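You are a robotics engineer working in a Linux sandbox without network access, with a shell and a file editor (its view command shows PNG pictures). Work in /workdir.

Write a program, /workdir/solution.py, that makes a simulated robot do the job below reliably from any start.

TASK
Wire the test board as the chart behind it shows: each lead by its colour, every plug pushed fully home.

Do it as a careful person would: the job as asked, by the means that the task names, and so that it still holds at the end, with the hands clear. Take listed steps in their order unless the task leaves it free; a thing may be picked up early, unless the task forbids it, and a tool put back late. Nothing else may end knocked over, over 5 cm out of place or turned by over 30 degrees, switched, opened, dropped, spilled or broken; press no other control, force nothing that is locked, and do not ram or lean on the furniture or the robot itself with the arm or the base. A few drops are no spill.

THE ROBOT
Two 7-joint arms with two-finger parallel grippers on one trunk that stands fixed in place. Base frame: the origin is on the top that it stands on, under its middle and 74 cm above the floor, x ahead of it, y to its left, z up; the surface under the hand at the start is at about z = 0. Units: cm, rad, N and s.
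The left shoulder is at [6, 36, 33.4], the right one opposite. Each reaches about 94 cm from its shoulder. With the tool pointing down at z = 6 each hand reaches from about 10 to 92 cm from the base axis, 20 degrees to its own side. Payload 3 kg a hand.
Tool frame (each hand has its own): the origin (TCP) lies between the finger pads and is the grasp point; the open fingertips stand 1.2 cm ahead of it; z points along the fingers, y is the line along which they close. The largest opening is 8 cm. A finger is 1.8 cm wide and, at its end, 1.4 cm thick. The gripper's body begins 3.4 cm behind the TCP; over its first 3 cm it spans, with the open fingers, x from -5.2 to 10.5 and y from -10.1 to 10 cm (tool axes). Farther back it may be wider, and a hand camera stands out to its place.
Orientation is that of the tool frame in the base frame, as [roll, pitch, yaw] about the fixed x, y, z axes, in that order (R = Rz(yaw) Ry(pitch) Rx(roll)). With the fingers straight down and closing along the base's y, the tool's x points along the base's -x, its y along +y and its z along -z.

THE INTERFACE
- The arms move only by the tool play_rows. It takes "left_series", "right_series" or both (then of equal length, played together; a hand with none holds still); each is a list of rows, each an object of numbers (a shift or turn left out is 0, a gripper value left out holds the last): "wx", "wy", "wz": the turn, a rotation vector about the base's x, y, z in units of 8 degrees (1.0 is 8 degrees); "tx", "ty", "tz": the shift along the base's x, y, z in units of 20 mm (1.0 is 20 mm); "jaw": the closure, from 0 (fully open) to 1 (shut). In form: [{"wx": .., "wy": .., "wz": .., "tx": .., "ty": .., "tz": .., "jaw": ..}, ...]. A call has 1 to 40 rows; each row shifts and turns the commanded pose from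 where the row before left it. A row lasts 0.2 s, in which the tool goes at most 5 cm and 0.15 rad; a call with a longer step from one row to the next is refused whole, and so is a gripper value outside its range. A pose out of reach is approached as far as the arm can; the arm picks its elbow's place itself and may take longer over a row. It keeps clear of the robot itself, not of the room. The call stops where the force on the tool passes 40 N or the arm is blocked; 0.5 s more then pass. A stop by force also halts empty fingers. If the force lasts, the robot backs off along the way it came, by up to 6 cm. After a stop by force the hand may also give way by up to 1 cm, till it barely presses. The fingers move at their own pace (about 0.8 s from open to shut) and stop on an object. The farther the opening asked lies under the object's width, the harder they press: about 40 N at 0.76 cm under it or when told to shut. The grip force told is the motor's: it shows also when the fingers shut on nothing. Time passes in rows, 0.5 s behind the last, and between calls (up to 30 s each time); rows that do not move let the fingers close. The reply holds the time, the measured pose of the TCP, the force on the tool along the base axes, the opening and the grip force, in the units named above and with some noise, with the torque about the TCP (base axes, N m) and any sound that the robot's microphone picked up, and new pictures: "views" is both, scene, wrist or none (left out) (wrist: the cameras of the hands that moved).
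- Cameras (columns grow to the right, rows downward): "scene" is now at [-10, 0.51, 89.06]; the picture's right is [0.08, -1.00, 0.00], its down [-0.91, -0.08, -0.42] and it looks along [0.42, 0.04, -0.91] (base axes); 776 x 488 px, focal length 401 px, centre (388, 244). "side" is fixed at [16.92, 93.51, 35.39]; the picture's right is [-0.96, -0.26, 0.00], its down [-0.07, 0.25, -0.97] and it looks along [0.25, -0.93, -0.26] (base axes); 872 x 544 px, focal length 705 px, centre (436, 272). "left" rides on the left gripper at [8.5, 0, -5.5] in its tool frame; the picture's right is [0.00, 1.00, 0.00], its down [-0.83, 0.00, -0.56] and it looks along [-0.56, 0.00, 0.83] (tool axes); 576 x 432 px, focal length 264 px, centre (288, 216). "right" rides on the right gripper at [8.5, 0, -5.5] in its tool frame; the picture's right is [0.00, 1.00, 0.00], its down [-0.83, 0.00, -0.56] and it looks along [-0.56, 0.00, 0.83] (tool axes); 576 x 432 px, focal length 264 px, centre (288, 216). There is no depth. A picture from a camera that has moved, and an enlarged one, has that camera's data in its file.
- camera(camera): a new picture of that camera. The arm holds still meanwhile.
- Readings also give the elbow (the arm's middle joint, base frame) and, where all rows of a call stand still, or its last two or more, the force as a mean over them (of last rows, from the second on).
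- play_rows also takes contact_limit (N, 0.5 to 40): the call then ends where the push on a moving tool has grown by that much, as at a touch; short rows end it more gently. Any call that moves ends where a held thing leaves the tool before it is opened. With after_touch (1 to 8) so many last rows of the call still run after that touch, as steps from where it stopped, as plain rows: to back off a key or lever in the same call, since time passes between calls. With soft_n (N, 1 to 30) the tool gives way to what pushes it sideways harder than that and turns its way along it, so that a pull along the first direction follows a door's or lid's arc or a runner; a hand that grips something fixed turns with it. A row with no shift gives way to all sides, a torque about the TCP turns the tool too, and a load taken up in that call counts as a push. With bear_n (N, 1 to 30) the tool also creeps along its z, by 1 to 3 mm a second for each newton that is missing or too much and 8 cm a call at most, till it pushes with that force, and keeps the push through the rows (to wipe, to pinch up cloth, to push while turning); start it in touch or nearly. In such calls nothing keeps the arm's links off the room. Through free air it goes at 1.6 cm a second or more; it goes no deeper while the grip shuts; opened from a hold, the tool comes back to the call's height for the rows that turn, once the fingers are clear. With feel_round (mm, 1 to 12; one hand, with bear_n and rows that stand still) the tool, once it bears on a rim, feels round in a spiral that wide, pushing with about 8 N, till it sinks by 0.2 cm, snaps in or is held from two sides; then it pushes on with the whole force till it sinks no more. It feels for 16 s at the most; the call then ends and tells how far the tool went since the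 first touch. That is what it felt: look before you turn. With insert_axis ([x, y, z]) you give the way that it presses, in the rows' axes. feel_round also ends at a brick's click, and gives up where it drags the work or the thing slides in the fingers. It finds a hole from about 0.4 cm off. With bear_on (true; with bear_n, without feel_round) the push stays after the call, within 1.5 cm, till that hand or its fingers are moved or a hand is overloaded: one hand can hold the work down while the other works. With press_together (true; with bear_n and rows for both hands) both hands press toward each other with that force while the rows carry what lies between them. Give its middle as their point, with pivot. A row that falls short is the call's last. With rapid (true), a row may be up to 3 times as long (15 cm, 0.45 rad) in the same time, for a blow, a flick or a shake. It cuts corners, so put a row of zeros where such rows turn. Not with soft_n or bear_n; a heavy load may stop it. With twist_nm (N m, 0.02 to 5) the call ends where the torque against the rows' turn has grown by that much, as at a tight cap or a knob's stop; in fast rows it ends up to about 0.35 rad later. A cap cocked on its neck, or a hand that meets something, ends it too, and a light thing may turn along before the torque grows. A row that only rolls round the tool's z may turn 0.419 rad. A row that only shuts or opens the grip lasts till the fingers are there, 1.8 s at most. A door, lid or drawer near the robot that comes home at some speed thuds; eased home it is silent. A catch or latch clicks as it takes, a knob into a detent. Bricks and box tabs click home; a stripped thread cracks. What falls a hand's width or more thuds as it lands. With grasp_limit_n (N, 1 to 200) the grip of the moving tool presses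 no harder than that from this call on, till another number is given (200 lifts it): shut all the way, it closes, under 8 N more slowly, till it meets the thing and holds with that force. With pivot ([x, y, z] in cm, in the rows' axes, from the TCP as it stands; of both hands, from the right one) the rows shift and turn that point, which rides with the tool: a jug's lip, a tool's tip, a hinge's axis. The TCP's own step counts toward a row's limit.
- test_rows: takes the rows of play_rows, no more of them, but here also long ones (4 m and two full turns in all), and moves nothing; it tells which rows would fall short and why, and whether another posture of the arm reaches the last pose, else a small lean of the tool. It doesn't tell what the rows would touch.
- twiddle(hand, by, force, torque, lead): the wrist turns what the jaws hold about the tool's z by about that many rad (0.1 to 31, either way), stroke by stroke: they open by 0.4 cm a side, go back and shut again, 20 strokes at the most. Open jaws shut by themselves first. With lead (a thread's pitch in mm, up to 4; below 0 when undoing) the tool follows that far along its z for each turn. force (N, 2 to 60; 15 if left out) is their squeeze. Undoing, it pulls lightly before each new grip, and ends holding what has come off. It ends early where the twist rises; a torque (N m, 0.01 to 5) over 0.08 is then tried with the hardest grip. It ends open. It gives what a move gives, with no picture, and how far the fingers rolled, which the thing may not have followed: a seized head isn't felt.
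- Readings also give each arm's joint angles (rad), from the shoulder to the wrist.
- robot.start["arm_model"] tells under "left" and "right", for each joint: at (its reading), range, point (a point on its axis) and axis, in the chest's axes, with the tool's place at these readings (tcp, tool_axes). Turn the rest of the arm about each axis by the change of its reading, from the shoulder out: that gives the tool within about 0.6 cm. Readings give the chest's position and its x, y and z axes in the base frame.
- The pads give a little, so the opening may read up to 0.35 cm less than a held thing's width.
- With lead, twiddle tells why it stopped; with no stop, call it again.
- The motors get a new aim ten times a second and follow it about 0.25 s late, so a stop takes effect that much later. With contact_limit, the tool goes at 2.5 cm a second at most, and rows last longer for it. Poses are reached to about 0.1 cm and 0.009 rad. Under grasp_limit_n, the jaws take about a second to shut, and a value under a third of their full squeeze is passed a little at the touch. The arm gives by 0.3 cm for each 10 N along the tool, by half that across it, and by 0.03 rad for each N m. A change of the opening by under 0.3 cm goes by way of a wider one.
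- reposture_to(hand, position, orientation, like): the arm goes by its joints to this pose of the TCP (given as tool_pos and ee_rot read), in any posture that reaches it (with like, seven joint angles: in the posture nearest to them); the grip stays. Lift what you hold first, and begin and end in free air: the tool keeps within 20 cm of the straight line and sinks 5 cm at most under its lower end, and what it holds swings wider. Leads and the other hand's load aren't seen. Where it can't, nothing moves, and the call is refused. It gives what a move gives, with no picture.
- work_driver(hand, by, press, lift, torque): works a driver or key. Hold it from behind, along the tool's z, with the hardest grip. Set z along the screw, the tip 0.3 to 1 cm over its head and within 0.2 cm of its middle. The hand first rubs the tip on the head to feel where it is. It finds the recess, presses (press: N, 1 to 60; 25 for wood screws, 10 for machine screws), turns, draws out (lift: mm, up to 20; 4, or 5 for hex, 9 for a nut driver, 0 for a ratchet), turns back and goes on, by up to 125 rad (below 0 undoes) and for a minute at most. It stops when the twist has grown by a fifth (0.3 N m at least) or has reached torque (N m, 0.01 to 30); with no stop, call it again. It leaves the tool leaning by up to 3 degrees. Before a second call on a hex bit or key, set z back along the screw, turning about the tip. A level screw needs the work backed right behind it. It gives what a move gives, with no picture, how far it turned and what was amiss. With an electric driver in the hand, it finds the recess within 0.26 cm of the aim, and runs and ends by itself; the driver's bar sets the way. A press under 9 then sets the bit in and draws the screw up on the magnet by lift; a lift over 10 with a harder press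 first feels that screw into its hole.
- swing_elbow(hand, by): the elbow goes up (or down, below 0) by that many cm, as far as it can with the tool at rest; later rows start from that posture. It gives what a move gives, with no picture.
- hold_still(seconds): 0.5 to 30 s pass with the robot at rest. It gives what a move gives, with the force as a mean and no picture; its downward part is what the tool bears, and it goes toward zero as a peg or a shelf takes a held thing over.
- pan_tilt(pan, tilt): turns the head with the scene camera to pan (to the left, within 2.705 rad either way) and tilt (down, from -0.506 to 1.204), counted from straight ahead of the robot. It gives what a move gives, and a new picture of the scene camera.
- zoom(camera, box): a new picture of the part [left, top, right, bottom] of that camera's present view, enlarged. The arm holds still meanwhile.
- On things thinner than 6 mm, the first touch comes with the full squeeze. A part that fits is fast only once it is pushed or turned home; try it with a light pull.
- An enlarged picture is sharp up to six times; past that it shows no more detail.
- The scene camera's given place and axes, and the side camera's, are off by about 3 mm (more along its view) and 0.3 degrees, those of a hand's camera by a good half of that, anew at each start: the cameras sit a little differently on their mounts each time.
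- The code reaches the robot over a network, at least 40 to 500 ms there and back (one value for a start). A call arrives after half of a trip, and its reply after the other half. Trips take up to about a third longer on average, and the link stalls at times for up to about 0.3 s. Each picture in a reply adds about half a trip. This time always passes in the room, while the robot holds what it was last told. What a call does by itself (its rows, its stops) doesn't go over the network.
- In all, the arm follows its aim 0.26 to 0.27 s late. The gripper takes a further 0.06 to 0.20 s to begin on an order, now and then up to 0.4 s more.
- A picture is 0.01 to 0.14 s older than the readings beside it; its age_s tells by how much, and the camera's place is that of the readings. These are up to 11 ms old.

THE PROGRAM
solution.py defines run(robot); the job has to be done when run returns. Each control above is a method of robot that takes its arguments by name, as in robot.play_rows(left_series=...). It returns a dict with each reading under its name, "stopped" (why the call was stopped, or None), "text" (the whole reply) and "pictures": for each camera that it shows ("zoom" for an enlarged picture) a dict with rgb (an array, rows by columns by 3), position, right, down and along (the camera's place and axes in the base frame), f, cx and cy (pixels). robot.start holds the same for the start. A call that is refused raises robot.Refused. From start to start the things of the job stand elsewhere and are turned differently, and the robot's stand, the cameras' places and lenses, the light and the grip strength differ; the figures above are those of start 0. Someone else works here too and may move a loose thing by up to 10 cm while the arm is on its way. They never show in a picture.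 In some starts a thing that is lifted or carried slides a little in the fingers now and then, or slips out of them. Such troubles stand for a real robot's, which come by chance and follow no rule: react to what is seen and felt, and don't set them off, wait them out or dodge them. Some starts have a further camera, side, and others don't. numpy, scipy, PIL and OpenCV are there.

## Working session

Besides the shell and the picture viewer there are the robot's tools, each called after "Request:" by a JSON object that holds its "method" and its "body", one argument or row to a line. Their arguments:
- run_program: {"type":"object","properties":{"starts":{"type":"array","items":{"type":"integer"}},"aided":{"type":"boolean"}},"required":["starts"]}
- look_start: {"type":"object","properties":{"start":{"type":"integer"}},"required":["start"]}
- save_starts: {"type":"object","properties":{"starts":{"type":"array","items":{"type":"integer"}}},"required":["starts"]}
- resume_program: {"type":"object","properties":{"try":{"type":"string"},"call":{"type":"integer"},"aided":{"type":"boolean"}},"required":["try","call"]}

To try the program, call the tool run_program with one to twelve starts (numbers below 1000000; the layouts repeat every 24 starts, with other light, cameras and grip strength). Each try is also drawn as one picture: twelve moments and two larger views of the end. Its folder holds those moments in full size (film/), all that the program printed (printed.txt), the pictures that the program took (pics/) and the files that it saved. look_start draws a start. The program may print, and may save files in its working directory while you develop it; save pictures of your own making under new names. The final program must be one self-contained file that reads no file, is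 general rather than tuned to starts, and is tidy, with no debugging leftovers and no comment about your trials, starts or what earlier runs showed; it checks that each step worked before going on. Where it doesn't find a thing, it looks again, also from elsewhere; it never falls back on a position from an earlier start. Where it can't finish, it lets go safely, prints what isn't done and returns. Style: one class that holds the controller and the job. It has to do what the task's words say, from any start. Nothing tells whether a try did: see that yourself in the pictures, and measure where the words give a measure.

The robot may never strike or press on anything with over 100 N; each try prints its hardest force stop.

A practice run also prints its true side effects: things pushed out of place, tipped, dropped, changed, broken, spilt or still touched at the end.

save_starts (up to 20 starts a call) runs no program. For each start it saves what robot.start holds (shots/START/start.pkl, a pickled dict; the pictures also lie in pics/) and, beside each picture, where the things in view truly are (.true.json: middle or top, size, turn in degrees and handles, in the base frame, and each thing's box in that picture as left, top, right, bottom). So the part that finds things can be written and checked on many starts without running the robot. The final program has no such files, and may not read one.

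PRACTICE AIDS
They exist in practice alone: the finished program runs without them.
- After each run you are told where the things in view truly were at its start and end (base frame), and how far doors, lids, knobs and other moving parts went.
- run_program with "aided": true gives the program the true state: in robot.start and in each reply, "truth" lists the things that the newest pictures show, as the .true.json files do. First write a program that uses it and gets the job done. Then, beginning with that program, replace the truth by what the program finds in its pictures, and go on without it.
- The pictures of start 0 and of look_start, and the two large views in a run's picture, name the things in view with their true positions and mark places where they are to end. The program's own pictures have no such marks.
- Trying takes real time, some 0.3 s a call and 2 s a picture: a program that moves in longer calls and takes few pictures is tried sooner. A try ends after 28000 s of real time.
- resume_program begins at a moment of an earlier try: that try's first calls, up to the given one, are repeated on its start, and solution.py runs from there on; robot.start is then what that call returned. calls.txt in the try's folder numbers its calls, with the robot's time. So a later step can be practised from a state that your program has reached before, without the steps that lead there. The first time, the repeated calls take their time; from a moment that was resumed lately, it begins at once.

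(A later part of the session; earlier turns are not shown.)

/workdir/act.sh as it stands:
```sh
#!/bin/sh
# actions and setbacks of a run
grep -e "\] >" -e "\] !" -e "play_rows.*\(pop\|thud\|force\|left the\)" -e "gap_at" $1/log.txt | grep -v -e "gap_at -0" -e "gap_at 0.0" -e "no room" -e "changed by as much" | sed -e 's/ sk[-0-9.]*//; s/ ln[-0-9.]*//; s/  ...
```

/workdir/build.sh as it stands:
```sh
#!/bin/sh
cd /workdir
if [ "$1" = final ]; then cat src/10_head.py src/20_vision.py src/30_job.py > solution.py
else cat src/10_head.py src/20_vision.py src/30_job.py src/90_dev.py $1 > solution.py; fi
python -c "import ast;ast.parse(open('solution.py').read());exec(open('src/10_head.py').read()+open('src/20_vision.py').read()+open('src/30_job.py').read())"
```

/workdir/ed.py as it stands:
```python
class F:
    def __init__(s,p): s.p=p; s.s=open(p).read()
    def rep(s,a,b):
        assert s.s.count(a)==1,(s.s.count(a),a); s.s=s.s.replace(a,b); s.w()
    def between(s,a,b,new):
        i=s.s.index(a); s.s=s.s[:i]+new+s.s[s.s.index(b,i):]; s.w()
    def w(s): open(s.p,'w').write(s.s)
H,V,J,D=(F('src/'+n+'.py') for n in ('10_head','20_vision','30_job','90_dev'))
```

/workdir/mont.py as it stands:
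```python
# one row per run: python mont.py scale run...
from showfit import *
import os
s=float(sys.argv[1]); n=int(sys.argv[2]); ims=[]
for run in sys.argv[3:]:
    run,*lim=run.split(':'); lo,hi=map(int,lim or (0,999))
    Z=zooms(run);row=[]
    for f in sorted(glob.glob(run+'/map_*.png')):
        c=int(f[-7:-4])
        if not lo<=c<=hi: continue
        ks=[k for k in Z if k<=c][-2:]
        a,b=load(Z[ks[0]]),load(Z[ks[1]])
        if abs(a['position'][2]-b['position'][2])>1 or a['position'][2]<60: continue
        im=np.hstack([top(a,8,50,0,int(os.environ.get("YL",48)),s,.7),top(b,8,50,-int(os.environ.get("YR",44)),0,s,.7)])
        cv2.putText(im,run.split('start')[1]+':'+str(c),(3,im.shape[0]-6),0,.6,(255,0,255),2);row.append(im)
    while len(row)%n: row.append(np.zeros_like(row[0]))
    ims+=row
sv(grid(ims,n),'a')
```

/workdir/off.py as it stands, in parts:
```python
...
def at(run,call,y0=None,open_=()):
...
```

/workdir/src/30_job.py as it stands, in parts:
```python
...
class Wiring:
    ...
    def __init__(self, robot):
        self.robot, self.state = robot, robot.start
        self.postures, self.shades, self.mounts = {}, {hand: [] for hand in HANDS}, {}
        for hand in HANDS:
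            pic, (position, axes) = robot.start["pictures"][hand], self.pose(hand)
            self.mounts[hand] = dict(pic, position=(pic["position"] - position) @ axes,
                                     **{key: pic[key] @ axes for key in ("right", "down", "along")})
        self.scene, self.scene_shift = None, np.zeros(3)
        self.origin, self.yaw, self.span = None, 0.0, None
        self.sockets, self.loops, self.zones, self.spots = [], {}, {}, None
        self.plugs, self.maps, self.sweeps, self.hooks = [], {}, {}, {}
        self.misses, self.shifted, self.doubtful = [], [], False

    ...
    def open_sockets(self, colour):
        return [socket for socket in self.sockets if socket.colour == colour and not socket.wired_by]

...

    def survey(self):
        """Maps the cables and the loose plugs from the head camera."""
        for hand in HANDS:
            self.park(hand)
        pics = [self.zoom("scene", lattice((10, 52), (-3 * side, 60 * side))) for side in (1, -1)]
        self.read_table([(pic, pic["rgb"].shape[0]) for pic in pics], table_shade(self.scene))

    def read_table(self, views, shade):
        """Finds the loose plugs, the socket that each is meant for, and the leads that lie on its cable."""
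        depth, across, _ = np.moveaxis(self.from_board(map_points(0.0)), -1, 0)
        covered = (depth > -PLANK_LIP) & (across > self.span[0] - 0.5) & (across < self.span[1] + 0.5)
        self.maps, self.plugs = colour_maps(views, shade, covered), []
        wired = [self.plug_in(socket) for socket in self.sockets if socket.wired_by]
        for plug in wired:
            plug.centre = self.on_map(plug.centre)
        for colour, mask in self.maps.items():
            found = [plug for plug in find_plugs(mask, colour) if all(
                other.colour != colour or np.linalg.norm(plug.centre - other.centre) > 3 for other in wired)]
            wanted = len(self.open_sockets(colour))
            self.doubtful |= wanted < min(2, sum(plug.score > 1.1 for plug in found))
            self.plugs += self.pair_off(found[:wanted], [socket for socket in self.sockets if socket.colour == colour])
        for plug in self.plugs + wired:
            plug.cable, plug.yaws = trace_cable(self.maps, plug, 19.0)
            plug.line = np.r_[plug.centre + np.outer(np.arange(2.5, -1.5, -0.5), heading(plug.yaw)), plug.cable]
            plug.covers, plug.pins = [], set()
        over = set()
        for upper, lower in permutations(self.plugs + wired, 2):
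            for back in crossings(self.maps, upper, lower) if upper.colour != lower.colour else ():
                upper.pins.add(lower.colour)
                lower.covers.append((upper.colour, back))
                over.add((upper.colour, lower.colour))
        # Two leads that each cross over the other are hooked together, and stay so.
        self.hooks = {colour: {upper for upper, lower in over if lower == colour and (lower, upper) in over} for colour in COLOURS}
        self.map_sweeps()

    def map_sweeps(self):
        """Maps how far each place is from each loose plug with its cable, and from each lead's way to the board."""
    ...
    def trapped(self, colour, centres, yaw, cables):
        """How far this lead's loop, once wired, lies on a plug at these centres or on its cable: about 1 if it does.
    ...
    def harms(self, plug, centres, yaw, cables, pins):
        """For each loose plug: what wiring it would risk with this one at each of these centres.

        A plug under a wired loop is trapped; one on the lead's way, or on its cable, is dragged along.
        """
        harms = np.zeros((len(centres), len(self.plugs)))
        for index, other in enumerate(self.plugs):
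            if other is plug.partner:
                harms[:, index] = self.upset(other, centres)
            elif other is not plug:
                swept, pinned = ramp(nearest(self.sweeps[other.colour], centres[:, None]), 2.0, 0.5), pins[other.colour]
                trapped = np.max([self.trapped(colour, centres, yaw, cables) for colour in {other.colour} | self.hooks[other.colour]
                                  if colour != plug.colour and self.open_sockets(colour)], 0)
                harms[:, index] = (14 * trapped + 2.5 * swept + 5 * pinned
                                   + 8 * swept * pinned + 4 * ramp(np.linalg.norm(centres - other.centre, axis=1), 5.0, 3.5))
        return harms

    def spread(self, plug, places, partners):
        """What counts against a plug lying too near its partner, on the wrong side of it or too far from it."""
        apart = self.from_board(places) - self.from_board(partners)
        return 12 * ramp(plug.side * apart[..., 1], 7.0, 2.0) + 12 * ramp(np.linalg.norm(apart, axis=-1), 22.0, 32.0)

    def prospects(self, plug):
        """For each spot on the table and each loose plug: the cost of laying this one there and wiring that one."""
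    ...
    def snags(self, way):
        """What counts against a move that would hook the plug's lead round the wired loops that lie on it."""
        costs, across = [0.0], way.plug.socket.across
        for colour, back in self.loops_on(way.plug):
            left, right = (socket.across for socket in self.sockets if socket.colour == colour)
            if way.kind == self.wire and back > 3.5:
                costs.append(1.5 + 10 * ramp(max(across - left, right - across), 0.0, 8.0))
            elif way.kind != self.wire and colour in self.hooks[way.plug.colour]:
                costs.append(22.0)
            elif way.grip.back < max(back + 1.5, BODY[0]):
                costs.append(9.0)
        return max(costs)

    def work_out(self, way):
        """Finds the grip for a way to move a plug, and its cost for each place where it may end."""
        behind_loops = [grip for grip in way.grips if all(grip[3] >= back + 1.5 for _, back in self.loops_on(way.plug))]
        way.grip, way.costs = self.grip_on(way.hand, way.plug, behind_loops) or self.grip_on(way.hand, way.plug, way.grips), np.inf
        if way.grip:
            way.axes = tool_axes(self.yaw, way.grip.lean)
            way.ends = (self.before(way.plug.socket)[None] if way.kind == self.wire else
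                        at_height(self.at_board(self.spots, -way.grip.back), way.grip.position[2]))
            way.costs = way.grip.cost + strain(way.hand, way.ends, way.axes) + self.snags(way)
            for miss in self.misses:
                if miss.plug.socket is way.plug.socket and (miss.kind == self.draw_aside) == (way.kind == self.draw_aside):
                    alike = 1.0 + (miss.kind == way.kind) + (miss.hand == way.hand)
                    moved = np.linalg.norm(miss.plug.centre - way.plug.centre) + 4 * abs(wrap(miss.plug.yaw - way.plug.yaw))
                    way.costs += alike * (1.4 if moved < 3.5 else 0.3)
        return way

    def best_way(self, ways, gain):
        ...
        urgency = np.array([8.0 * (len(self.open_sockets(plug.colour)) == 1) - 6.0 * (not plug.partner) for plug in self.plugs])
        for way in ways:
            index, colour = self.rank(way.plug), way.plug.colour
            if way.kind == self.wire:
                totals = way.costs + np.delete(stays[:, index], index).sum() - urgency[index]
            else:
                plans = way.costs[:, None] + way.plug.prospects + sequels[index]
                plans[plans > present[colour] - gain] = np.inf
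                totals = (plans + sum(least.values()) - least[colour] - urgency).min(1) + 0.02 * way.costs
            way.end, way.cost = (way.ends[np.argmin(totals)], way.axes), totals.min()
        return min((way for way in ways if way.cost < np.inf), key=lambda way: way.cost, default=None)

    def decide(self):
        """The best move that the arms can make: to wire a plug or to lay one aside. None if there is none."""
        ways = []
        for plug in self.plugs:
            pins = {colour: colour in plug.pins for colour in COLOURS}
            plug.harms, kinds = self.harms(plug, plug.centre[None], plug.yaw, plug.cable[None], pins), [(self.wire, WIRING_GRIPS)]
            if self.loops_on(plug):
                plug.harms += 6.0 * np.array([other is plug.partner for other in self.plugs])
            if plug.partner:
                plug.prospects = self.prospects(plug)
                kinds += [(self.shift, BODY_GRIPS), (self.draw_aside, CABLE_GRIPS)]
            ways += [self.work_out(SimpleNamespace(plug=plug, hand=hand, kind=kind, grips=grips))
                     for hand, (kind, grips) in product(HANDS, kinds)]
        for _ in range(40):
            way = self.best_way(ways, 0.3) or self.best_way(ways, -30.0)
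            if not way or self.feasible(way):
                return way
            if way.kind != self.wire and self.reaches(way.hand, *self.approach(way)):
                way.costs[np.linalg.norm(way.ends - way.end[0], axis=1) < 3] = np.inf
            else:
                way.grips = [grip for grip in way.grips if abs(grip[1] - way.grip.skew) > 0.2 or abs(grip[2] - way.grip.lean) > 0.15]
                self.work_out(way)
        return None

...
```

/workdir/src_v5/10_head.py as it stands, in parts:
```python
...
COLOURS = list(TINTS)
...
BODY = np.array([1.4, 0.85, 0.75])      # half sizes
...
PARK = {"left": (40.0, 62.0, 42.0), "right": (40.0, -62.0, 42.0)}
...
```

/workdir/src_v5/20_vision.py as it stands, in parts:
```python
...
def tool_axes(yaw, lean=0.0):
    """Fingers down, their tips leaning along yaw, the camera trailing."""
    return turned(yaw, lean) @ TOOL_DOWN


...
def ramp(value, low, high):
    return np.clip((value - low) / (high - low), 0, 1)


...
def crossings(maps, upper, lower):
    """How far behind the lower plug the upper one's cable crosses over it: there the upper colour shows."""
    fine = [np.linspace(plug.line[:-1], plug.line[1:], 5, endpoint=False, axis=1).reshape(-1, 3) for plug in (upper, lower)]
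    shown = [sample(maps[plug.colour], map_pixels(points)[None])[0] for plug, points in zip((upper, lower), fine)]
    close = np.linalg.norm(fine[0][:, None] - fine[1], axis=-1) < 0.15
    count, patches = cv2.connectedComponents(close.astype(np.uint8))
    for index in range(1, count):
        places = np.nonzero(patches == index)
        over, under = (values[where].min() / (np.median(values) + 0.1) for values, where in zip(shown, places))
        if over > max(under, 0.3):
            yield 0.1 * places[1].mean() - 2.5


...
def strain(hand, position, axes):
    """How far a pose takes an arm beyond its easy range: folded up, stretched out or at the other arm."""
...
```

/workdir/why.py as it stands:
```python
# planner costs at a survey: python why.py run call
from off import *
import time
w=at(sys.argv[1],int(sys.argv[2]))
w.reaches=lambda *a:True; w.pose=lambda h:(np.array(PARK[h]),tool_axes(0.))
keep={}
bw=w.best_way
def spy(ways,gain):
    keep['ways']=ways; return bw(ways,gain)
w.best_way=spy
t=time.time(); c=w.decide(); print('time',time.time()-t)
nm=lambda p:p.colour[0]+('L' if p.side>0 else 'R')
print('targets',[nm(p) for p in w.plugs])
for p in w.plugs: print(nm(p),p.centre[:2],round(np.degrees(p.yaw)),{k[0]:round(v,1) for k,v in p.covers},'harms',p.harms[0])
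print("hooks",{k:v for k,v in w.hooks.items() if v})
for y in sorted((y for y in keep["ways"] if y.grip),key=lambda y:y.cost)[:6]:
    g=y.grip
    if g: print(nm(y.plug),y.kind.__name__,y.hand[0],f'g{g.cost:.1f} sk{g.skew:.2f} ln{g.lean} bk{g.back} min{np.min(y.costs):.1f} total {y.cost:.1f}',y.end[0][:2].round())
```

View /workdir/v/a.png

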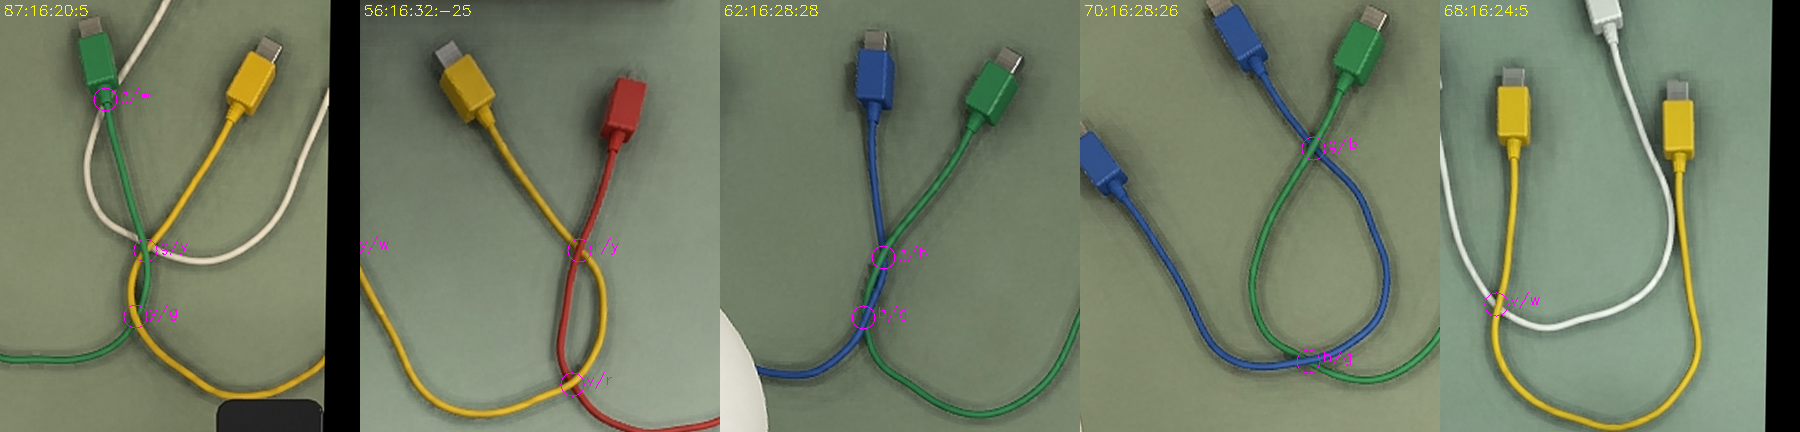

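```bash
cd /workdir && python - <<'E'
from ed import *
V.rep('''    """How far behind the lower plug the upper one's cable crosses over it: there the upper colour shows."""''','''    """How far behind each plug the upper one's cable crosses over the lower one's: there the upper colour shows."""''')
V.rep('''            yield 0.1 * places[1].mean() - 2.5
''','''            yield 0.1 * np.mean(places, 1) - 2.5


def leftward(line, points):
    """How far each point lies to the left of a line that runs from a plug's tip along its cable."""
    index = np.argmin(np.linalg.norm(points[:, None] - line[:-1], axis=-1), 1)
    ahead = line[index] - line[index + 1]
    return np.cross(ahead, points - line[index])[:, 2] / np.linalg.norm(ahead, axis=1)
''')
J.rep('self.plugs, self.maps, self.sweeps, self.hooks = [], {}, {}, {}','self.plugs, self.maps, self.sweeps, self.over = [], {}, {}, set()')
J.rep('plug.covers, plug.pins = [], set()','plug.covers, plug.pins = [], []')
J.between('        over = set()','        self.map_sweeps()','''        self.over = set()
        for upper, lower in permutations(self.plugs + wired, 2):
            for upper_back, lower_back in crossings(self.maps, upper, lower) if upper.colour != lower.colour else ():
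                upper.pins.append((lower, upper_back))
                lower.covers.append((upper.colour, lower_back))
                self.over.add((upper.colour, lower.colour))
''')
J.rep('''    def survey(self):''','''    def hooked(self, colour, other):
        """Whether each of two leads crosses over the other."""
        return {(colour, other), (other, colour)} <= self.over

    def survey(self):''')
J.rep('''                trapped = np.max([self.trapped(colour, centres, yaw, cables) for colour in {other.colour} | self.hooks[other.colour]
                                  if colour != plug.colour and self.open_sockets(colour)], 0)
                harms[:, index] = (14 * trapped + 2.5 * swept + 5 * pinned
                                   + 8 * swept * pinned + 4''','''                by_partner = any(lower.colour == other.colour for lower, _ in getattr(plug.partner, "pins", ()))
                harms[:, index] = (14 * self.trapped(other.colour, centres, yaw, cables) + 2.5 * swept + 5 * pinned
                                   + 8 * swept * np.maximum(pinned, by_partner) + 4''')
J.rep('colour in self.hooks[way.plug.colour]:','self.hooked(colour, way.plug.colour):')
J.rep('''    def work_out(self, way):''','''    def tangles(self, way):
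        """For each spot: what counts against laying a plug across a lead that lies on its own, which hooks the two.

        Where they are hooked already, laying it back across the other lead undoes that, and comes first.
        """
        plug, costs = way.plug, 0.0
        free = min((back for _, back in plug.covers), default=np.inf)
        for other in self.plugs:
            if (other.colour, plug.colour) in self.over:
                beyond = -np.sign(leftward(other.line, plug.centre[None])) * leftward(other.line, self.spots)
                across = sum(lower is other and way.grip.back < back < free for lower, back in plug.pins) % 2
                undoes = across and self.shifted.count(plug.colour) < 3
                costs += -20 * ramp(beyond, 2.0, 4.0) if undoes else 14 * ramp(beyond, -2.5, 0.0)
        return costs

    def work_out(self, way):''')
J.rep('''            way.costs = way.grip.cost + strain(way.hand, way.ends, way.axes) + self.snags(way)
''','''            way.costs = way.grip.cost + strain(way.hand, way.ends, way.axes) + self.snags(way)
            if way.kind != self.wire:
                way.costs += self.tangles(way)
''')
J.rep('pins = {colour: colour in plug.pins for colour in COLOURS}','pins = {colour: any(lower.colour == colour for lower, _ in plug.pins) for colour in COLOURS}')
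E
sed -i 's/^print("hooks".*/print("over",sorted(a[0]+"\/"+b[0] for a,b in w.over))/; s/\[:6\]:/[:int(__import__("os").environ.get("N",4))]:/; s/^for p in w.plugs: print/if __import__("os").environ.get("P"):\n  for p in w.plugs: print/' why.py
for r in 87 56 62 70 68; do echo "== $r"; python why.py runs/022_start$r 16 | tail -5| cut -c1-200; done
```

```text
== 87
over ['g/w', 'g/y', 'y/g']
gL shift r g0.0 sk0.00 ln0.21 bk0.35 min0.0 total -2.5 [23. 17.]
rL shift l g0.2 sk0.00 ln0.31 bk0.35 min0.2 total -2.5 [ 29. -17.]
rR shift l g0.0 sk0.00 ln0.21 bk0.35 min0.0 total -1.5 [ 35. -29.]
wR shift l g0.0 sk0.00 ln0.21 bk0.35 min0.0 total -1.3 [20. -4.]
== 56
over ['g/b', 'r/y', 'y/r', 'y/w']
rL shift l g0.0 sk0.00 ln0.21 bk0.35 min-20.0 total -8.9 [ 29. -22.]
gR shift r g0.0 sk0.00 ln0.21 bk0.35 min0.0 total -8.5 [24.  4.]
gR shift l g0.1 sk0.00 ln0.0 bk0.35 min0.1 total -8.3 [24.  4.]
rL shift r g0.3 sk0.00 ln-0.25 bk0.35 min-19.7 total -8.2 [ 30. -19.]
== 62
over ['b/g', 'g/b', 'y/r']
gL shift r g0.0 sk0.00 ln0.21 bk0.35 min-20.0 total -6.6 [31. 34.]
bR shift r g0.0 sk0.00 ln0.21 bk0.35 min0.0 total -6.2 [31. 32.]
gL shift l g0.3 sk0.00 ln-0.25 bk0.35 min-19.7 total -5.4 [31. 34.]
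rL shift l g0.0 sk0.00 ln0.21 bk0.35 min0.0 total -5.4 [ 25. -14.]
== 70
over ['b/g', 'g/b', 'g/w']
gL shift r g0.0 sk0.00 ln0.21 bk0.35 min-20.0 total -13.2 [29. 26.]
bL shift r g0.0 sk0.00 ln0.21 bk0.35 min-20.0 total -13.2 [23. 20.]
wR shift r g0.0 sk0.00 ln0.21 bk0.35 min0.0 total -12.8 [25.  2.]
wR shift l g0.0 sk0.00 ln0.21 bk0.35 min0.0 total -12.8 [25.  2.]
== 68
over ['y/w']
yR shift l g0.6 sk0.00 ln0.21 bk0.35 min0.6 total 3.7 [ 28. -11.]
yL shift r g0.0 sk0.00 ln0.21 bk0.35 min0.0 total 3.8 [22. 18.]
yR shift r g0.6 sk0.00 ln0.21 bk0.35 min0.6 total 3.9 [26. -3.]
bL shift l g0.8 sk0.00 ln-0.25 bk0.35 min0.8 total 5.1 [38. 54.]
```

```bash
cd /workdir && cat > why2.py <<'E'
# cost field of one plug's shift: python why2.py run call gR
from off import *
w=at(sys.argv[1],int(sys.argv[2]))
w.reaches=lambda *a:True; w.pose=lambda h:(np.array(PARK[h]),tool_axes(0.))
keep={}; bw=w.best_way
def spy(ways,gain): keep['ways']=ways; return bw(ways,gain)
w.best_way=spy; c=w.decide()
nm=lambda p:p.colour[0]+('L' if p.side>0 else 'R')
print([(nm(p),[(l.colour[0],round(b)) for l,b in p.pins],[(l[0],round(b)) for l,b in p.covers]) for p in w.plugs if p.pins or p.covers])
for y in keep['ways']:
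    if y.grip and nm(y.plug)==sys.argv[3] and y.kind==w.shift:
        t=w.tangles(y); P=y.plug.prospects.min(1); S=w.spread(y.plug,w.spots,y.plug.partner.centre); tot=y.costs+P+S
        print(y.hand,y.cost,y.end[0])
        for i in np.argsort(tot)[:4]: print('  ',w.spots[i,:2],'tangle %.1f way %.1f prosp %.1f spread %.1f'%(t[i],y.costs[i]-t[i],P[i],S[i]))
E
python why2.py runs/022_start87 16 gR; python why2.py runs/022_start87 83 gR; N=8 python why.py runs/022_start87 83
```

```text
[('yL', [('g', 15)], [('g', 11)]), ('gR', [('y', 11), ('w', 2)], [('y', 15)]), ('wL', [], [('g', 11)])]
left -1.2984428321188677 [20.48 -3.5   1.98]
   [20.83 -3.5 ] tangle -20.0 way 1.0 prosp 9.6 spread 3.1
   [20.83 -2.  ] tangle -20.0 way 1.0 prosp 13.4 spread 1.4
   [22.33 -3.5 ] tangle -20.0 way 1.0 prosp 12.2 spread 2.6
   [20.83 -0.5 ] tangle -20.0 way 1.0 prosp 15.2 spread 0.0
right -1.2396230009091815 [20.48 -3.5   1.96]
   [20.83 -3.5 ] tangle -20.0 way 1.0 prosp 9.6 spread 3.1
   [20.83 -2.  ] tangle -20.0 way 0.8 prosp 13.4 spread 1.4
   [22.33 -3.5 ] tangle -20.0 way 1.0 prosp 12.2 spread 2.6
   [20.83 -0.5 ] tangle -20.0 way 0.7 prosp 15.2 spread 0.0
[('yL', [('g', 15), ('w', 13)], [('g', 11)]), ('gR', [('y', 11), ('w', 4), ('w', 14)], [('y', 15)]), ('wL', [], [('g', 12)]), ('wR', [], [('y', 20), ('g', 19)])]
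left 2.0206511464983996 [20.48 -0.5   1.98]
   [20.83 -0.5 ] tangle -20.0 way 0.9 prosp 12.6 spread 0.0
   [29.83 -5.  ] tangle -20.0 way 0.9 prosp 12.2 spread 3.7
   [20.83 -2.  ] tangle -20.0 way 0.9 prosp 16.2 spread 1.4
   [22.33 -0.5 ] tangle -18.0 way 0.9 prosp 16.2 spread 0.0
right 1.7146511464983987 [20.48 -0.5   1.96]
   [20.83 -0.5 ] tangle -20.0 way 0.6 prosp 12.6 spread 0.0
   [29.83 -5.  ] tangle -20.0 way 0.6 prosp 12.2 spread 3.7
   [20.83 -2.  ] tangle -20.0 way 0.8 prosp 16.2 spread 1.4
   [22.33 -0.5 ] tangle -18.0 way 0.6 prosp 16.2 spread 0.0
time 9.270814418792725
targets ['yL', 'yR', 'gL', 'gR', 'bL', 'bR', 'wL', 'wR']
over ['g/w', 'g/y', 'y/g', 'y/w']
gR shift r g0.6 sk0.00 ln0.21 bk0.35 min-19.4 total 1.7 [20. -1.]
gR shift l g0.9 sk0.00 ln-0.25 bk0.35 min-19.1 total 2.0 [20. -1.]
bL shift l g0.3 sk0.00 ln-0.25 bk0.35 min0.3 total 2.1 [38. 46.]
bR shift r g0.0 sk0.00 ln0.21 bk0.35 min0.0 total 3.0 [28. 28.]
bL shift r g1.0 sk0.00 ln0.21 bk0.35 min1.0 total 3.2 [31. 37.]
gL shift r g0.0 sk0.00 ln0.21 bk0.35 min0.0 total 3.6 [23. 17.]
bR shift l g0.5 sk0.00 ln-0.25 bk0.35 min0.5 total 4.1 [28. 28.]
bR draw_aside r g3.2 sk0.00 ln0.0 bk3.0 min3.2 total 4.9 [24. 26.]
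```

```bash
cd /workdir && python - <<'E'
from ed import *
J.between('    def tangles(self, way):','    def work_out(','''    def hook_to_undo(self):
        """Of two leads that are hooked together, the plug that is nearest to where its cable crosses over the other.

        Tells how far behind it that is, the plug, and the other lead's plug on that side.
        """
        hooks = []
        for plug, other in permutations(self.plugs, 2):
            free = min((back for _, back in plug.covers), default=np.inf)
            backs = [back for lower, back in plug.pins if lower is other and back < free]
            if len(backs) % 2 and self.hooked(plug.colour, other.colour) and self.shifted.count(plug.colour) < 3:
                hooks.append((backs[0], plug, other))
        return min(hooks, key=lambda hook: hook[0], default=(0.0, None, None))

    def tangles(self, way):
        """For each spot: what counts against laying a plug across a lead that lies on its own, which hooks the two.

        Where they are hooked already, laying it back across the other lead undoes that, and comes first.
        """
        costs, (back, upper, lower) = 0.0, self.hook_to_undo()
        for other in self.plugs:
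            if (other.colour, way.plug.colour) in self.over:
                beyond = -np.sign(leftward(other.line, way.plug.centre[None])) * leftward(other.line, self.spots)
                undoes = way.plug is upper and other is lower and way.grip.back < max(back, BODY[0])
                costs += -30 * ramp(beyond, 2.0, 4.0) if undoes else 14 * ramp(beyond, -2.5, 0.0)
        return costs

''')
J.rep('.min(1) + 0.02 * way.costs','.min(1) + 0.1 * way.costs')
E
for r in 87 56 62 70; do echo "== $r"; N=2 python why.py runs/022_start$r 16 | tail -2| cut -c1-200; done; ./build.sh
```

```text
== 87
gR shift l g1.0 sk0.00 ln-0.25 bk0.35 min-29.0 total -13.8 [20. -4.]
gR shift r g0.7 sk0.00 ln0.21 bk0.35 min-29.3 total -13.8 [20. -4.]
== 56
rL shift l g0.0 sk0.00 ln0.21 bk0.35 min-30.0 total -21.5 [ 29. -22.]
rL shift r g0.3 sk0.00 ln-0.25 bk0.35 min-29.7 total -20.8 [ 30. -19.]
== 62
gL shift r g0.0 sk0.00 ln0.21 bk0.35 min-30.0 total -19.2 [31. 34.]
gL shift l g0.3 sk0.00 ln-0.25 bk0.35 min-29.7 total -17.9 [31. 34.]
== 70
gL shift r g0.0 sk0.00 ln0.21 bk0.35 min-30.0 total -23.6 [29. 26.]
gL shift l g0.3 sk0.00 ln-0.25 bk0.35 min-29.7 total -22.6 [38. 32.]
```

Request:
{"method": "run_program", "body": {
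  "starts": [87,56,62,70,68,39],
  "aided": true
}}

```text
start 87: the program ran to its end; ended at 1152 s after 439 calls; force stops 0; side effects: none; picture: runs/023_start87/film.png
truly, at the start (base frame, cm): green lead middle [17.5, 13.0, 0.5]; green plug middle [27.8, 20.1, 0.8], turned -77.0 degrees; green plug middle [28.2, 9.6, 1.0], turned -78.0 degrees; yellow lead middle [15.8, 1.4, 0.5]; yellow plug middle [27.2, 1.0, 0.8], turned -119.0 degrees; yellow plug middle [23.1, -8.6, 0.8], turned -120.0 degrees; blue lead middle [25.9, 33.8, 0.3]; blue plug middle [37.8, 34.6, 0.8], turned -112.0 degrees; blue plug middle [33.9, 24.9, 0.8], turned -112.0 degrees; white lead middle [23.5, 4.2, 0.3]; white plug middle [35.2, 4.0, 0.8], turned -118.0 degrees; white plug middle [30.7, -5.3, 0.8], turned -117.0 degrees; red lead middle [29.4, -17.0, 0.3]; red plug middle [40.9, -15.0, 0.8], turned -106.0 degrees; red plug middle [37.9, -25.0, 0.8], turned -106.0 degrees; wiring chart middle [63.5, 5.3, 13.3], turned -88.0 degrees
truly, at the end (base frame, cm): green lead middle [33.6, 19.7, 2.1]; green plug middle [43.7, 28.0, 4.0], turned -90.0 degrees; green plug middle [43.7, 11.6, 4.1], turned -90.0 degrees; yellow lead middle [33.7, -0.8, 1.9]; yellow plug middle [43.7, 8.2, 4.0], turned -87.0 degrees; yellow plug middle [43.7, -9.5, 4.0], turned -90.0 degrees; blue lead middle [33.5, 12.2, 1.9]; blue plug middle [43.7, 19.5, 4.0], turned -90.0 degrees; blue plug middle [43.7, 5.0, 4.0], turned -90.0 degrees; white lead middle [34.0, -8.3, 1.9]; white plug middle [43.7, 1.6, 4.0], turned -88.0 degrees; white plug middle [43.7, -18.0, 4.1], turned -91.0 degrees; red lead middle [38.9, -16.1, 5.2]; red plug middle [43.5, -1.6, 4.0], turned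 -89.0 degrees; red plug middle [43.5, -26.5, 4.0], turned -90.0 degrees
calls 439 time 1152.3 wired 10

start 56: the program ran to its end; ended at 909 s after 388 calls; force stops 0; side effects: none; picture: runs/023_start56/film.png
truly, at the start (base frame, cm): green lead middle [23.8, 16.1, 0.4]; green plug middle [33.9, 22.4, 0.8], turned -83.0 degrees; green plug middle [35.0, 12.1, 0.8], turned -84.0 degrees; yellow lead middle [27.7, -22.0, 0.4]; yellow plug middle [33.7, -11.8, 0.8], turned -56.0 degrees; yellow plug middle [39.6, -20.5, 0.8], turned -57.0 degrees; blue lead middle [28.8, 20.3, 0.3]; blue plug middle [36.3, 29.6, 0.8], turned -65.0 degrees; blue plug middle [40.7, 20.2, 0.8], turned -65.0 degrees; white lead middle [30.4, -8.1, 0.3]; white plug middle [40.9, -2.7, 0.8], turned -89.0 degrees; white plug middle [41.2, -13.1, 0.8], turned -87.0 degrees; red lead middle [26.6, -31.6, 0.4]; red plug middle [38.2, -29.1, 0.8], turned -105.0 degrees; red plug middle [35.5, -39.2, 0.8], turned -105.0 degrees; wiring chart middle [63.6, 3.2, 13.3], turned -89.0 degrees
truly, at the end (base frame, cm): green lead middle [33.6, 19.7, 2.1]; green plug middle [43.7, 28.0, 4.0], turned -90.0 degrees; green plug middle [43.7, 11.6, 4.0], turned -90.0 degrees; yellow lead middle [33.7, -0.7, 2.0]; yellow plug middle [43.7, 8.3, 4.0], turned -90.0 degrees; yellow plug middle [43.7, -9.5, 4.0], turned -90.0 degrees; blue lead middle [33.5, 12.2, 1.9]; blue plug middle [43.7, 19.5, 4.0], turned -90.0 degrees; blue plug middle [43.7, 5.0, 4.0], turned -89.0 degrees; white lead middle [34.1, -8.0, 1.9]; white plug middle [43.7, 1.8, 4.0], turned -92.0 degrees; white plug middle [43.7, -18.0, 4.0], turned -90.0 degrees; red lead middle [34.9, -14.1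, 2.5]; red plug middle [43.6, -1.6, 4.0], turned -90.0 degrees; red plug middle [43.6, -26.5, 4.0], turned -90.0 degrees
calls 388 time 908.8 wired 10

start 62: the program ran to its end; ended at 1030 s after 400 calls; force stops 0; side effects: none; picture: runs/023_start62/film.png
truly, at the start (base frame, cm): green lead middle [23.2, 24.3, 0.4]; green plug middle [35.0, 23.1, 0.8], turned -121.0 degrees; green plug middle [29.7, 14.5, 0.8], turned -121.0 degrees; yellow lead middle [17.2, -13.7, 0.4]; yellow plug middle [28.0, -8.8, 0.8], turned -91.0 degrees; yellow plug middle [27.8, -19.2, 0.8], turned -92.0 degrees; blue lead middle [25.3, 35.2, 0.4]; blue plug middle [36.2, 40.1, 0.8], turned -92.0 degrees; blue plug middle [35.8, 29.7, 0.8], turned -94.0 degrees; white lead middle [22.4, -0.2, 0.3]; white plug middle [30.4, 8.5, 0.8], turned -69.0 degrees; white plug middle [34.2, -1.2, 0.8], turned -69.0 degrees; red lead middle [21.1, -17.9, 0.3]; red plug middle [32.3, -14.6, 0.8], turned -99.0 degrees; red plug middle [30.7, -24.8, 0.8], turned -99.0 degrees; wiring chart middle [62.1, 10.5, 13.3], turned -88.0 degrees
truly, at the end (base frame, cm): green lead middle [33.6, 19.8, 2.1]; green plug middle [43.7, 28.0, 4.0], turned -90.0 degrees; green plug middle [43.7, 11.6, 4.0], turned -90.0 degrees; yellow lead middle [33.8, -0.6, 1.9]; yellow plug middle [43.7, 8.3, 4.0], turned -89.0 degrees; yellow plug middle [43.7, -9.5, 4.0], turned -90.0 degrees; blue lead middle [33.5, 12.3, 1.9]; blue plug middle [43.7, 19.5, 4.0], turned -90.0 degrees; blue plug middle [43.7, 5.0, 4.0], turned -90.0 degrees; white lead middle [33.9, -8.4, 1.9]; white plug middle [43.6, 1.6, 4.0], turned -86.0 degrees; white plug middle [43.7, -18.0, 4.1], turned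 -90.0 degrees; red lead middle [34.9, -14.0, 2.6]; red plug middle [43.6, -1.6, 4.0], turned -90.0 degrees; red plug middle [43.6, -26.5, 4.0], turned -90.0 degrees
calls 400 time 1030.0 wired 10

start 70: the program ran to its end; ended at 1009 s after 426 calls; force stops 0; side effects: none; picture: runs/023_start70/film.png
truly, at the start (base frame, cm): green lead middle [25.7, 20.6, 0.4]; green plug middle [37.5, 20.4, 0.8], turned -116.0 degrees; green plug middle [32.9, 11.1, 0.8], turned -118.0 degrees; yellow lead middle [25.4, -8.7, 0.3]; yellow plug middle [32.8, 0.7, 0.8], turned -64.0 degrees; yellow plug middle [37.3, -8.7, 0.8], turned -64.0 degrees; blue lead middle [26.3, 24.9, 0.4]; blue plug middle [31.5, 35.1, 0.8], turned -54.0 degrees; blue plug middle [38.4, 27.1, 0.8], turned -59.0 degrees; white lead middle [30.1, 8.3, 0.3]; white plug middle [41.0, 13.0, 0.8], turned -94.0 degrees; white plug middle [40.5, 2.6, 0.8], turned -93.0 degrees; red lead middle [28.5, -21.2, 0.3]; red plug middle [40.2, -21.0, 0.8], turned -116.0 degrees; red plug middle [35.7, -30.4, 0.8], turned -116.0 degrees; wiring chart middle [64.1, -1.0, 13.3], turned -89.0 degrees
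truly, at the end (base frame, cm): green lead middle [33.7, 19.8, 1.9]; green plug middle [43.7, 28.0, 4.0], turned -90.0 degrees; green plug middle [43.7, 11.6, 4.0], turned -90.0 degrees; yellow lead middle [33.8, -0.6, 1.9]; yellow plug middle [43.7, 8.3, 4.0], turned -90.0 degrees; yellow plug middle [43.7, -9.5, 4.0], turned -90.0 degrees; blue lead middle [33.5, 12.3, 2.0]; blue plug middle [43.7, 19.5, 4.0], turned -89.0 degrees; blue plug middle [43.7, 5.0, 4.0], turned -89.0 degrees; white lead middle [34.0, -8.2, 2.2]; white plug middle [43.7, 1.7, 4.0], turned -88.0 degrees; white plug middle [43.7, -18.0, 4.1], turned -90.0 degrees; red lead middle [35.0, -14.3, 1.9]; red plug middle [43.5, -1.7, 4.0], turned -87.0 degrees; red plug middle [43.6, -26.5, 4.0], turned -90.0 degrees
Trying again: the white plug has turned in the fingers.
calls 426 time 1008.9 wired 10

start 68: the program ran to its end; ended at 1061 s after 451 calls; force stops 0; side effects: none; picture: runs/023_start68/film.png
truly, at the start (base frame, cm): green lead middle [29.2, 24.2, 0.3]; green plug middle [39.1, 30.8, 0.8], turned -82.0 degrees; green plug middle [40.5, 20.5, 0.8], turned -82.0 degrees; yellow lead middle [18.8, 6.2, 0.4]; yellow plug middle [29.9, 10.8, 0.8], turned -90.0 degrees; yellow plug middle [29.1, 1.6, 0.8], turned -89.0 degrees; blue lead middle [24.2, 38.3, 0.3]; blue plug middle [31.6, 47.5, 0.8], turned -65.0 degrees; blue plug middle [36.0, 38.1, 0.8], turned -65.0 degrees; white lead middle [24.3, 8.1, 0.3]; white plug middle [32.8, 16.0, 0.8], turned -78.0 degrees; white plug middle [36.2, 6.0, 0.8], turned -74.0 degrees; red lead middle [30.0, -24.0, 0.3]; red plug middle [38.2, -15.6, 0.8], turned -71.0 degrees; red plug middle [41.6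, -25.4, 0.8], turned -71.0 degrees; wiring chart middle [62.7, 15.8, 13.3], turned -94.0 degrees
truly, at the end (base frame, cm): green lead middle [33.7, 29.9, 1.9]; green plug middle [43.7, 38.0, 4.1], turned -90.0 degrees; green plug middle [43.7, 21.6, 4.0], turned -90.0 degrees; yellow lead middle [33.8, 9.6, 1.9]; yellow plug middle [43.7, 18.4, 4.0], turned -92.0 degrees; yellow plug middle [43.7, 0.5, 4.0], turned -90.0 degrees; blue lead middle [33.5, 22.3, 2.1]; blue plug middle [43.7, 29.5, 4.1], turned -90.0 degrees; blue plug middle [43.7, 15.0, 4.0], turned -90.0 degrees; white lead middle [34.0, 1.7, 1.9]; white plug middle [43.7, 11.6, 4.0], turned -87.0 degrees; white plug middle [43.7, -8.0, 4.1], turned -90.0 degrees; red lead middle [34.9, -4.0, 2.4]; red plug middle [43.6, 8.4, 4.0], turned -90.0 degrees; red plug middle [43.6, -16.5, 4.0], turned -90.0 degrees
Trying again: the blue lead was held back on its way.
Trying again: the left arm has too little room to carry the blue plug.
calls 451 time 1060.6 wired 10

start 39: the program ran to its end; ended at 947 s after 403 calls; force stops 0; side effects: none; picture: runs/023_start39/film.png
truly, at the start (base frame, cm): green lead middle [17.5, 13.0, 0.5]; green plug middle [27.8, 20.1, 0.8], turned -77.0 degrees; green plug middle [28.2, 9.6, 1.0], turned -78.0 degrees; yellow lead middle [15.8, 1.4, 0.5]; yellow plug middle [27.2, 1.0, 0.8], turned -119.0 degrees; yellow plug middle [23.1, -8.6, 0.8], turned -120.0 degrees; blue lead middle [25.9, 33.8, 0.3]; blue plug middle [37.8, 34.6, 0.8], turned -112.0 degrees; blue plug middle [33.9, 24.9, 0.8], turned -112.0 degrees; white lead middle [23.5, 4.2, 0.3]; white plug middle [35.2, 4.0, 0.8], turned -118.0 degrees; white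 plug middle [30.7, -5.3, 0.8], turned -117.0 degrees; red lead middle [29.4, -17.0, 0.3]; red plug middle [40.9, -15.0, 0.8], turned -106.0 degrees; red plug middle [37.9, -25.0, 0.8], turned -106.0 degrees; wiring chart middle [63.5, 5.3, 13.3], turned -88.0 degrees
truly, at the end (base frame, cm): green lead middle [33.6, 19.7, 2.1]; green plug middle [43.7, 28.0, 4.1], turned -90.0 degrees; green plug middle [43.7, 11.6, 4.0], turned -90.0 degrees; yellow lead middle [33.8, -0.5, 1.9]; yellow plug middle [43.7, 8.3, 4.0], turned -90.0 degrees; yellow plug middle [43.7, -9.5, 4.0], turned -90.0 degrees; blue lead middle [33.5, 12.3, 1.9]; blue plug middle [43.7, 19.5, 4.0], turned -90.0 degrees; blue plug middle [43.7, 5.0, 4.0], turned -90.0 degrees; white lead middle [34.0, -8.4, 1.9]; white plug middle [43.6, 1.6, 4.0], turned -86.0 degrees; white plug middle [43.7, -18.0, 4.1], turned -90.0 degrees; red lead middle [35.0, -14.1, 2.4]; red plug middle [43.6, -1.6, 4.0], turned -90.0 degrees; red plug middle [43.6, -26.5, 4.0], turned -90.0 degrees
calls 403 time 946.5 wired 10
```

```bash
cd /workdir && rm -rf src_v5 && cp -r src src_v5; for r in 87 56 62 70 68 39; do ./act.sh runs/023_start$r; done; YL=56 YR=24 python mont.py 4.4 6 runs/023_start68:0:330 runs/023_start87:0:110
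```

```text
[17]gR(28,10) l -13.8>(20,-4) g1.0 [33]yL(27,1) r 6.5>(28,13) [50]rL(41,-15) l 4.1>(29,-17) [66]rL(30,-17) l 3.8>(26,-14) [82]wL(36,4) r 4.7>(34,8) [98]wR(31,-5) l 2.1>(31,-1) [114]WrL(28,-14) l 0.0 [140]WrR(38,-24) l -7.8 [165]WwL(34,8) r 7.3 [185]WwR(34,-4) l 1.6 lo [208] gap_at 0.12 [212]yL(28,13) r 4.0>(31,2) [228]WyR(23,-8) l 2.5 [253]WyL(32,3) l -5.5 [279]gL(28,20) r 2.5>(26,5) [295]WbR(34,25) r 0.9 [320]WbL(37,30) r -7.3 [345]gL(27,5) r 2.3>(25,17) [361]WgR(23,-3) l 0.0 [387]WgL(26,19) r -8.0 [408]check () [419] gap_at 0.13 [419]press_home ({colour=white across=-19.79 home=False} 0.1 
[17]rL(38,-30) l -21.5>(29,-22) [33]yL(33,-12) l 3.0>(20,-11) [50]WwL(41,-3) l 0.2 [75]WwR(41,-13) l -7.6 [100]gR(34,12) r 3.7>(24,4) [116]gL(33,22) r 2.4>(23,11) [133]WbR(40,20) r 0.4 [158]WbL(36,29) r -7.8 [183]gL(23,11) r 2.0>(26,19) [200]WgR(24,4) r 0.0 [226]WgL(27,20) r -8.0 [251]yL(20,-11) l 4.3>(26,-4) [267]WyR(35,-21) l 2.9 [293]WyL(26,-3) l -8.0 [319]WrR(35,-40) l 1.1 g1.1 [344]WrL(30,-20) l -8.0 [365]check () 
[17]gL(35,23) r -19.2>(31,34) [33]yL(28,-9) l 6.8>(20,-10) [49]rL(33,-15) l 5.0>(25,-14) [65]wR(34,-1) l 1.8>(25,-4) [82]WwL(30,8) r 1.4 [102]WwR(27,-6) l -8.0 [127]yL(21,-9) l 4.0>(26,-2) [144]WyR(27,-19) l 2.5 [169]WyL(27,-1) l -5.5 [195]WrR(31,-25) l 0.0 [220]WrL(27,-12) l -7.8 [246]gR(30,14) r 5.6>(23,14) [263]gR(24,14) r 6.4>(22,19) [280]WbR(36,29) r 4.4 [305]WbL(29,35) r -1.5 [330]WgR(23,18) r 0.0 [356]WgL(32,31) r -8.0 [377]check () [380] gap_at 0.10 
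[17]gL(37,20) r -23.6>(29,26) [33]wR(40,3) r 3.4>(26,5) [49]yR(37,-9) l 1.5>(25,-8) [65]WrR(36,-31) l 0.0 [90]WrL(41,-21) l -7.8 [115]wR(27,5) r 4.5>(22,5) [131]WyR(25,-8) l 2.5 [156]WyL(33,1) l -8.0 [182]gR(33,11) r 10.3>(31,16) [199]gR(31,16) r 12.2>(32,20) [215]WwL(41,13) r 4.7 [236]WwR(26,-2) l -7.3 [249] !white plug has turned in the fingers [260]WwR(26,-2) r -4.3 [286]bR(38,27) r 7.9>(22,13) [302]WgL(29,27) r 0.4 [327]WgR(33,20) r -8.0 [352]WbL(29,34) r 0.3 [381]WbR(23,12) r -7.3 [402]check () 
[17]yR(29,2) l 3.8>(28,-11) [32]search () [41]yL(30,10) r 1.7>(26,-3) [56]search () [65]WwR(37,6) l 0.0 [90]WwL(34,16) r -7.6 [111]WrL(38,-15) l 2.5 [137]WrR(38,-17) l -5.9 g2.1 [162]yL(26,-3) r 3.7>(26,9) [179]gR(40,21) r 1.5>(26,16) [195]WyR(28,-11) l 0.8 [220]WyL(28,9) r -7.2 [245]bR(36,38) l 6.1>(29,39) [252] !blue lead was held back on its way [262]bR(36,38) l 10.9>(29,39) [279]WgR(27,16) r 0.0 [304]WgL(39,31) l -6.3 g1.3 [330]bL(32,48) l 5.9>(38,54) [356]bR(30,38) l 8.9>(38,46) g2.1 [373]WbR(38,46) l 2.2 g1.0 [381] !left arm has too little room to carry the blue plug [386]WbR(38,46) l 6.4 g1.0 [407]WbL(35,42) r -5.4 g1.1 lo [428]check () 
[17]gR(28,10) l -12.5>(20,-4) g1.0 [33]yL(27,1) r 5.6>(26,13) [50]rL(41,-15) l 3.6>(29,-17) [66]WwL(35,4) l 2.1 [91]WwR(31,-6) l -8.0 [116]WrR(37,-25) l 0.0 [141]~rL(30,-15) l -2.8>(23,-19) bk3.0 g3.2 [157]WrL(26,-16) l -8.0 [183]yL(26,13) r 4.0>(29,2) [199]WyR(23,-9) l 2.5 [224]WyL(30,3) l -5.5 [250]gL(27,20) r 2.5>(26,5) [266]WbR(33,25) r 0.9 [291]WbL(37,30) r -7.3 [316]gL(26,6) r 2.3>(24,17) [333]WgR(22,-4) l 0.0 [358]WgL(26,19) r -8.0 [379]check () 
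```

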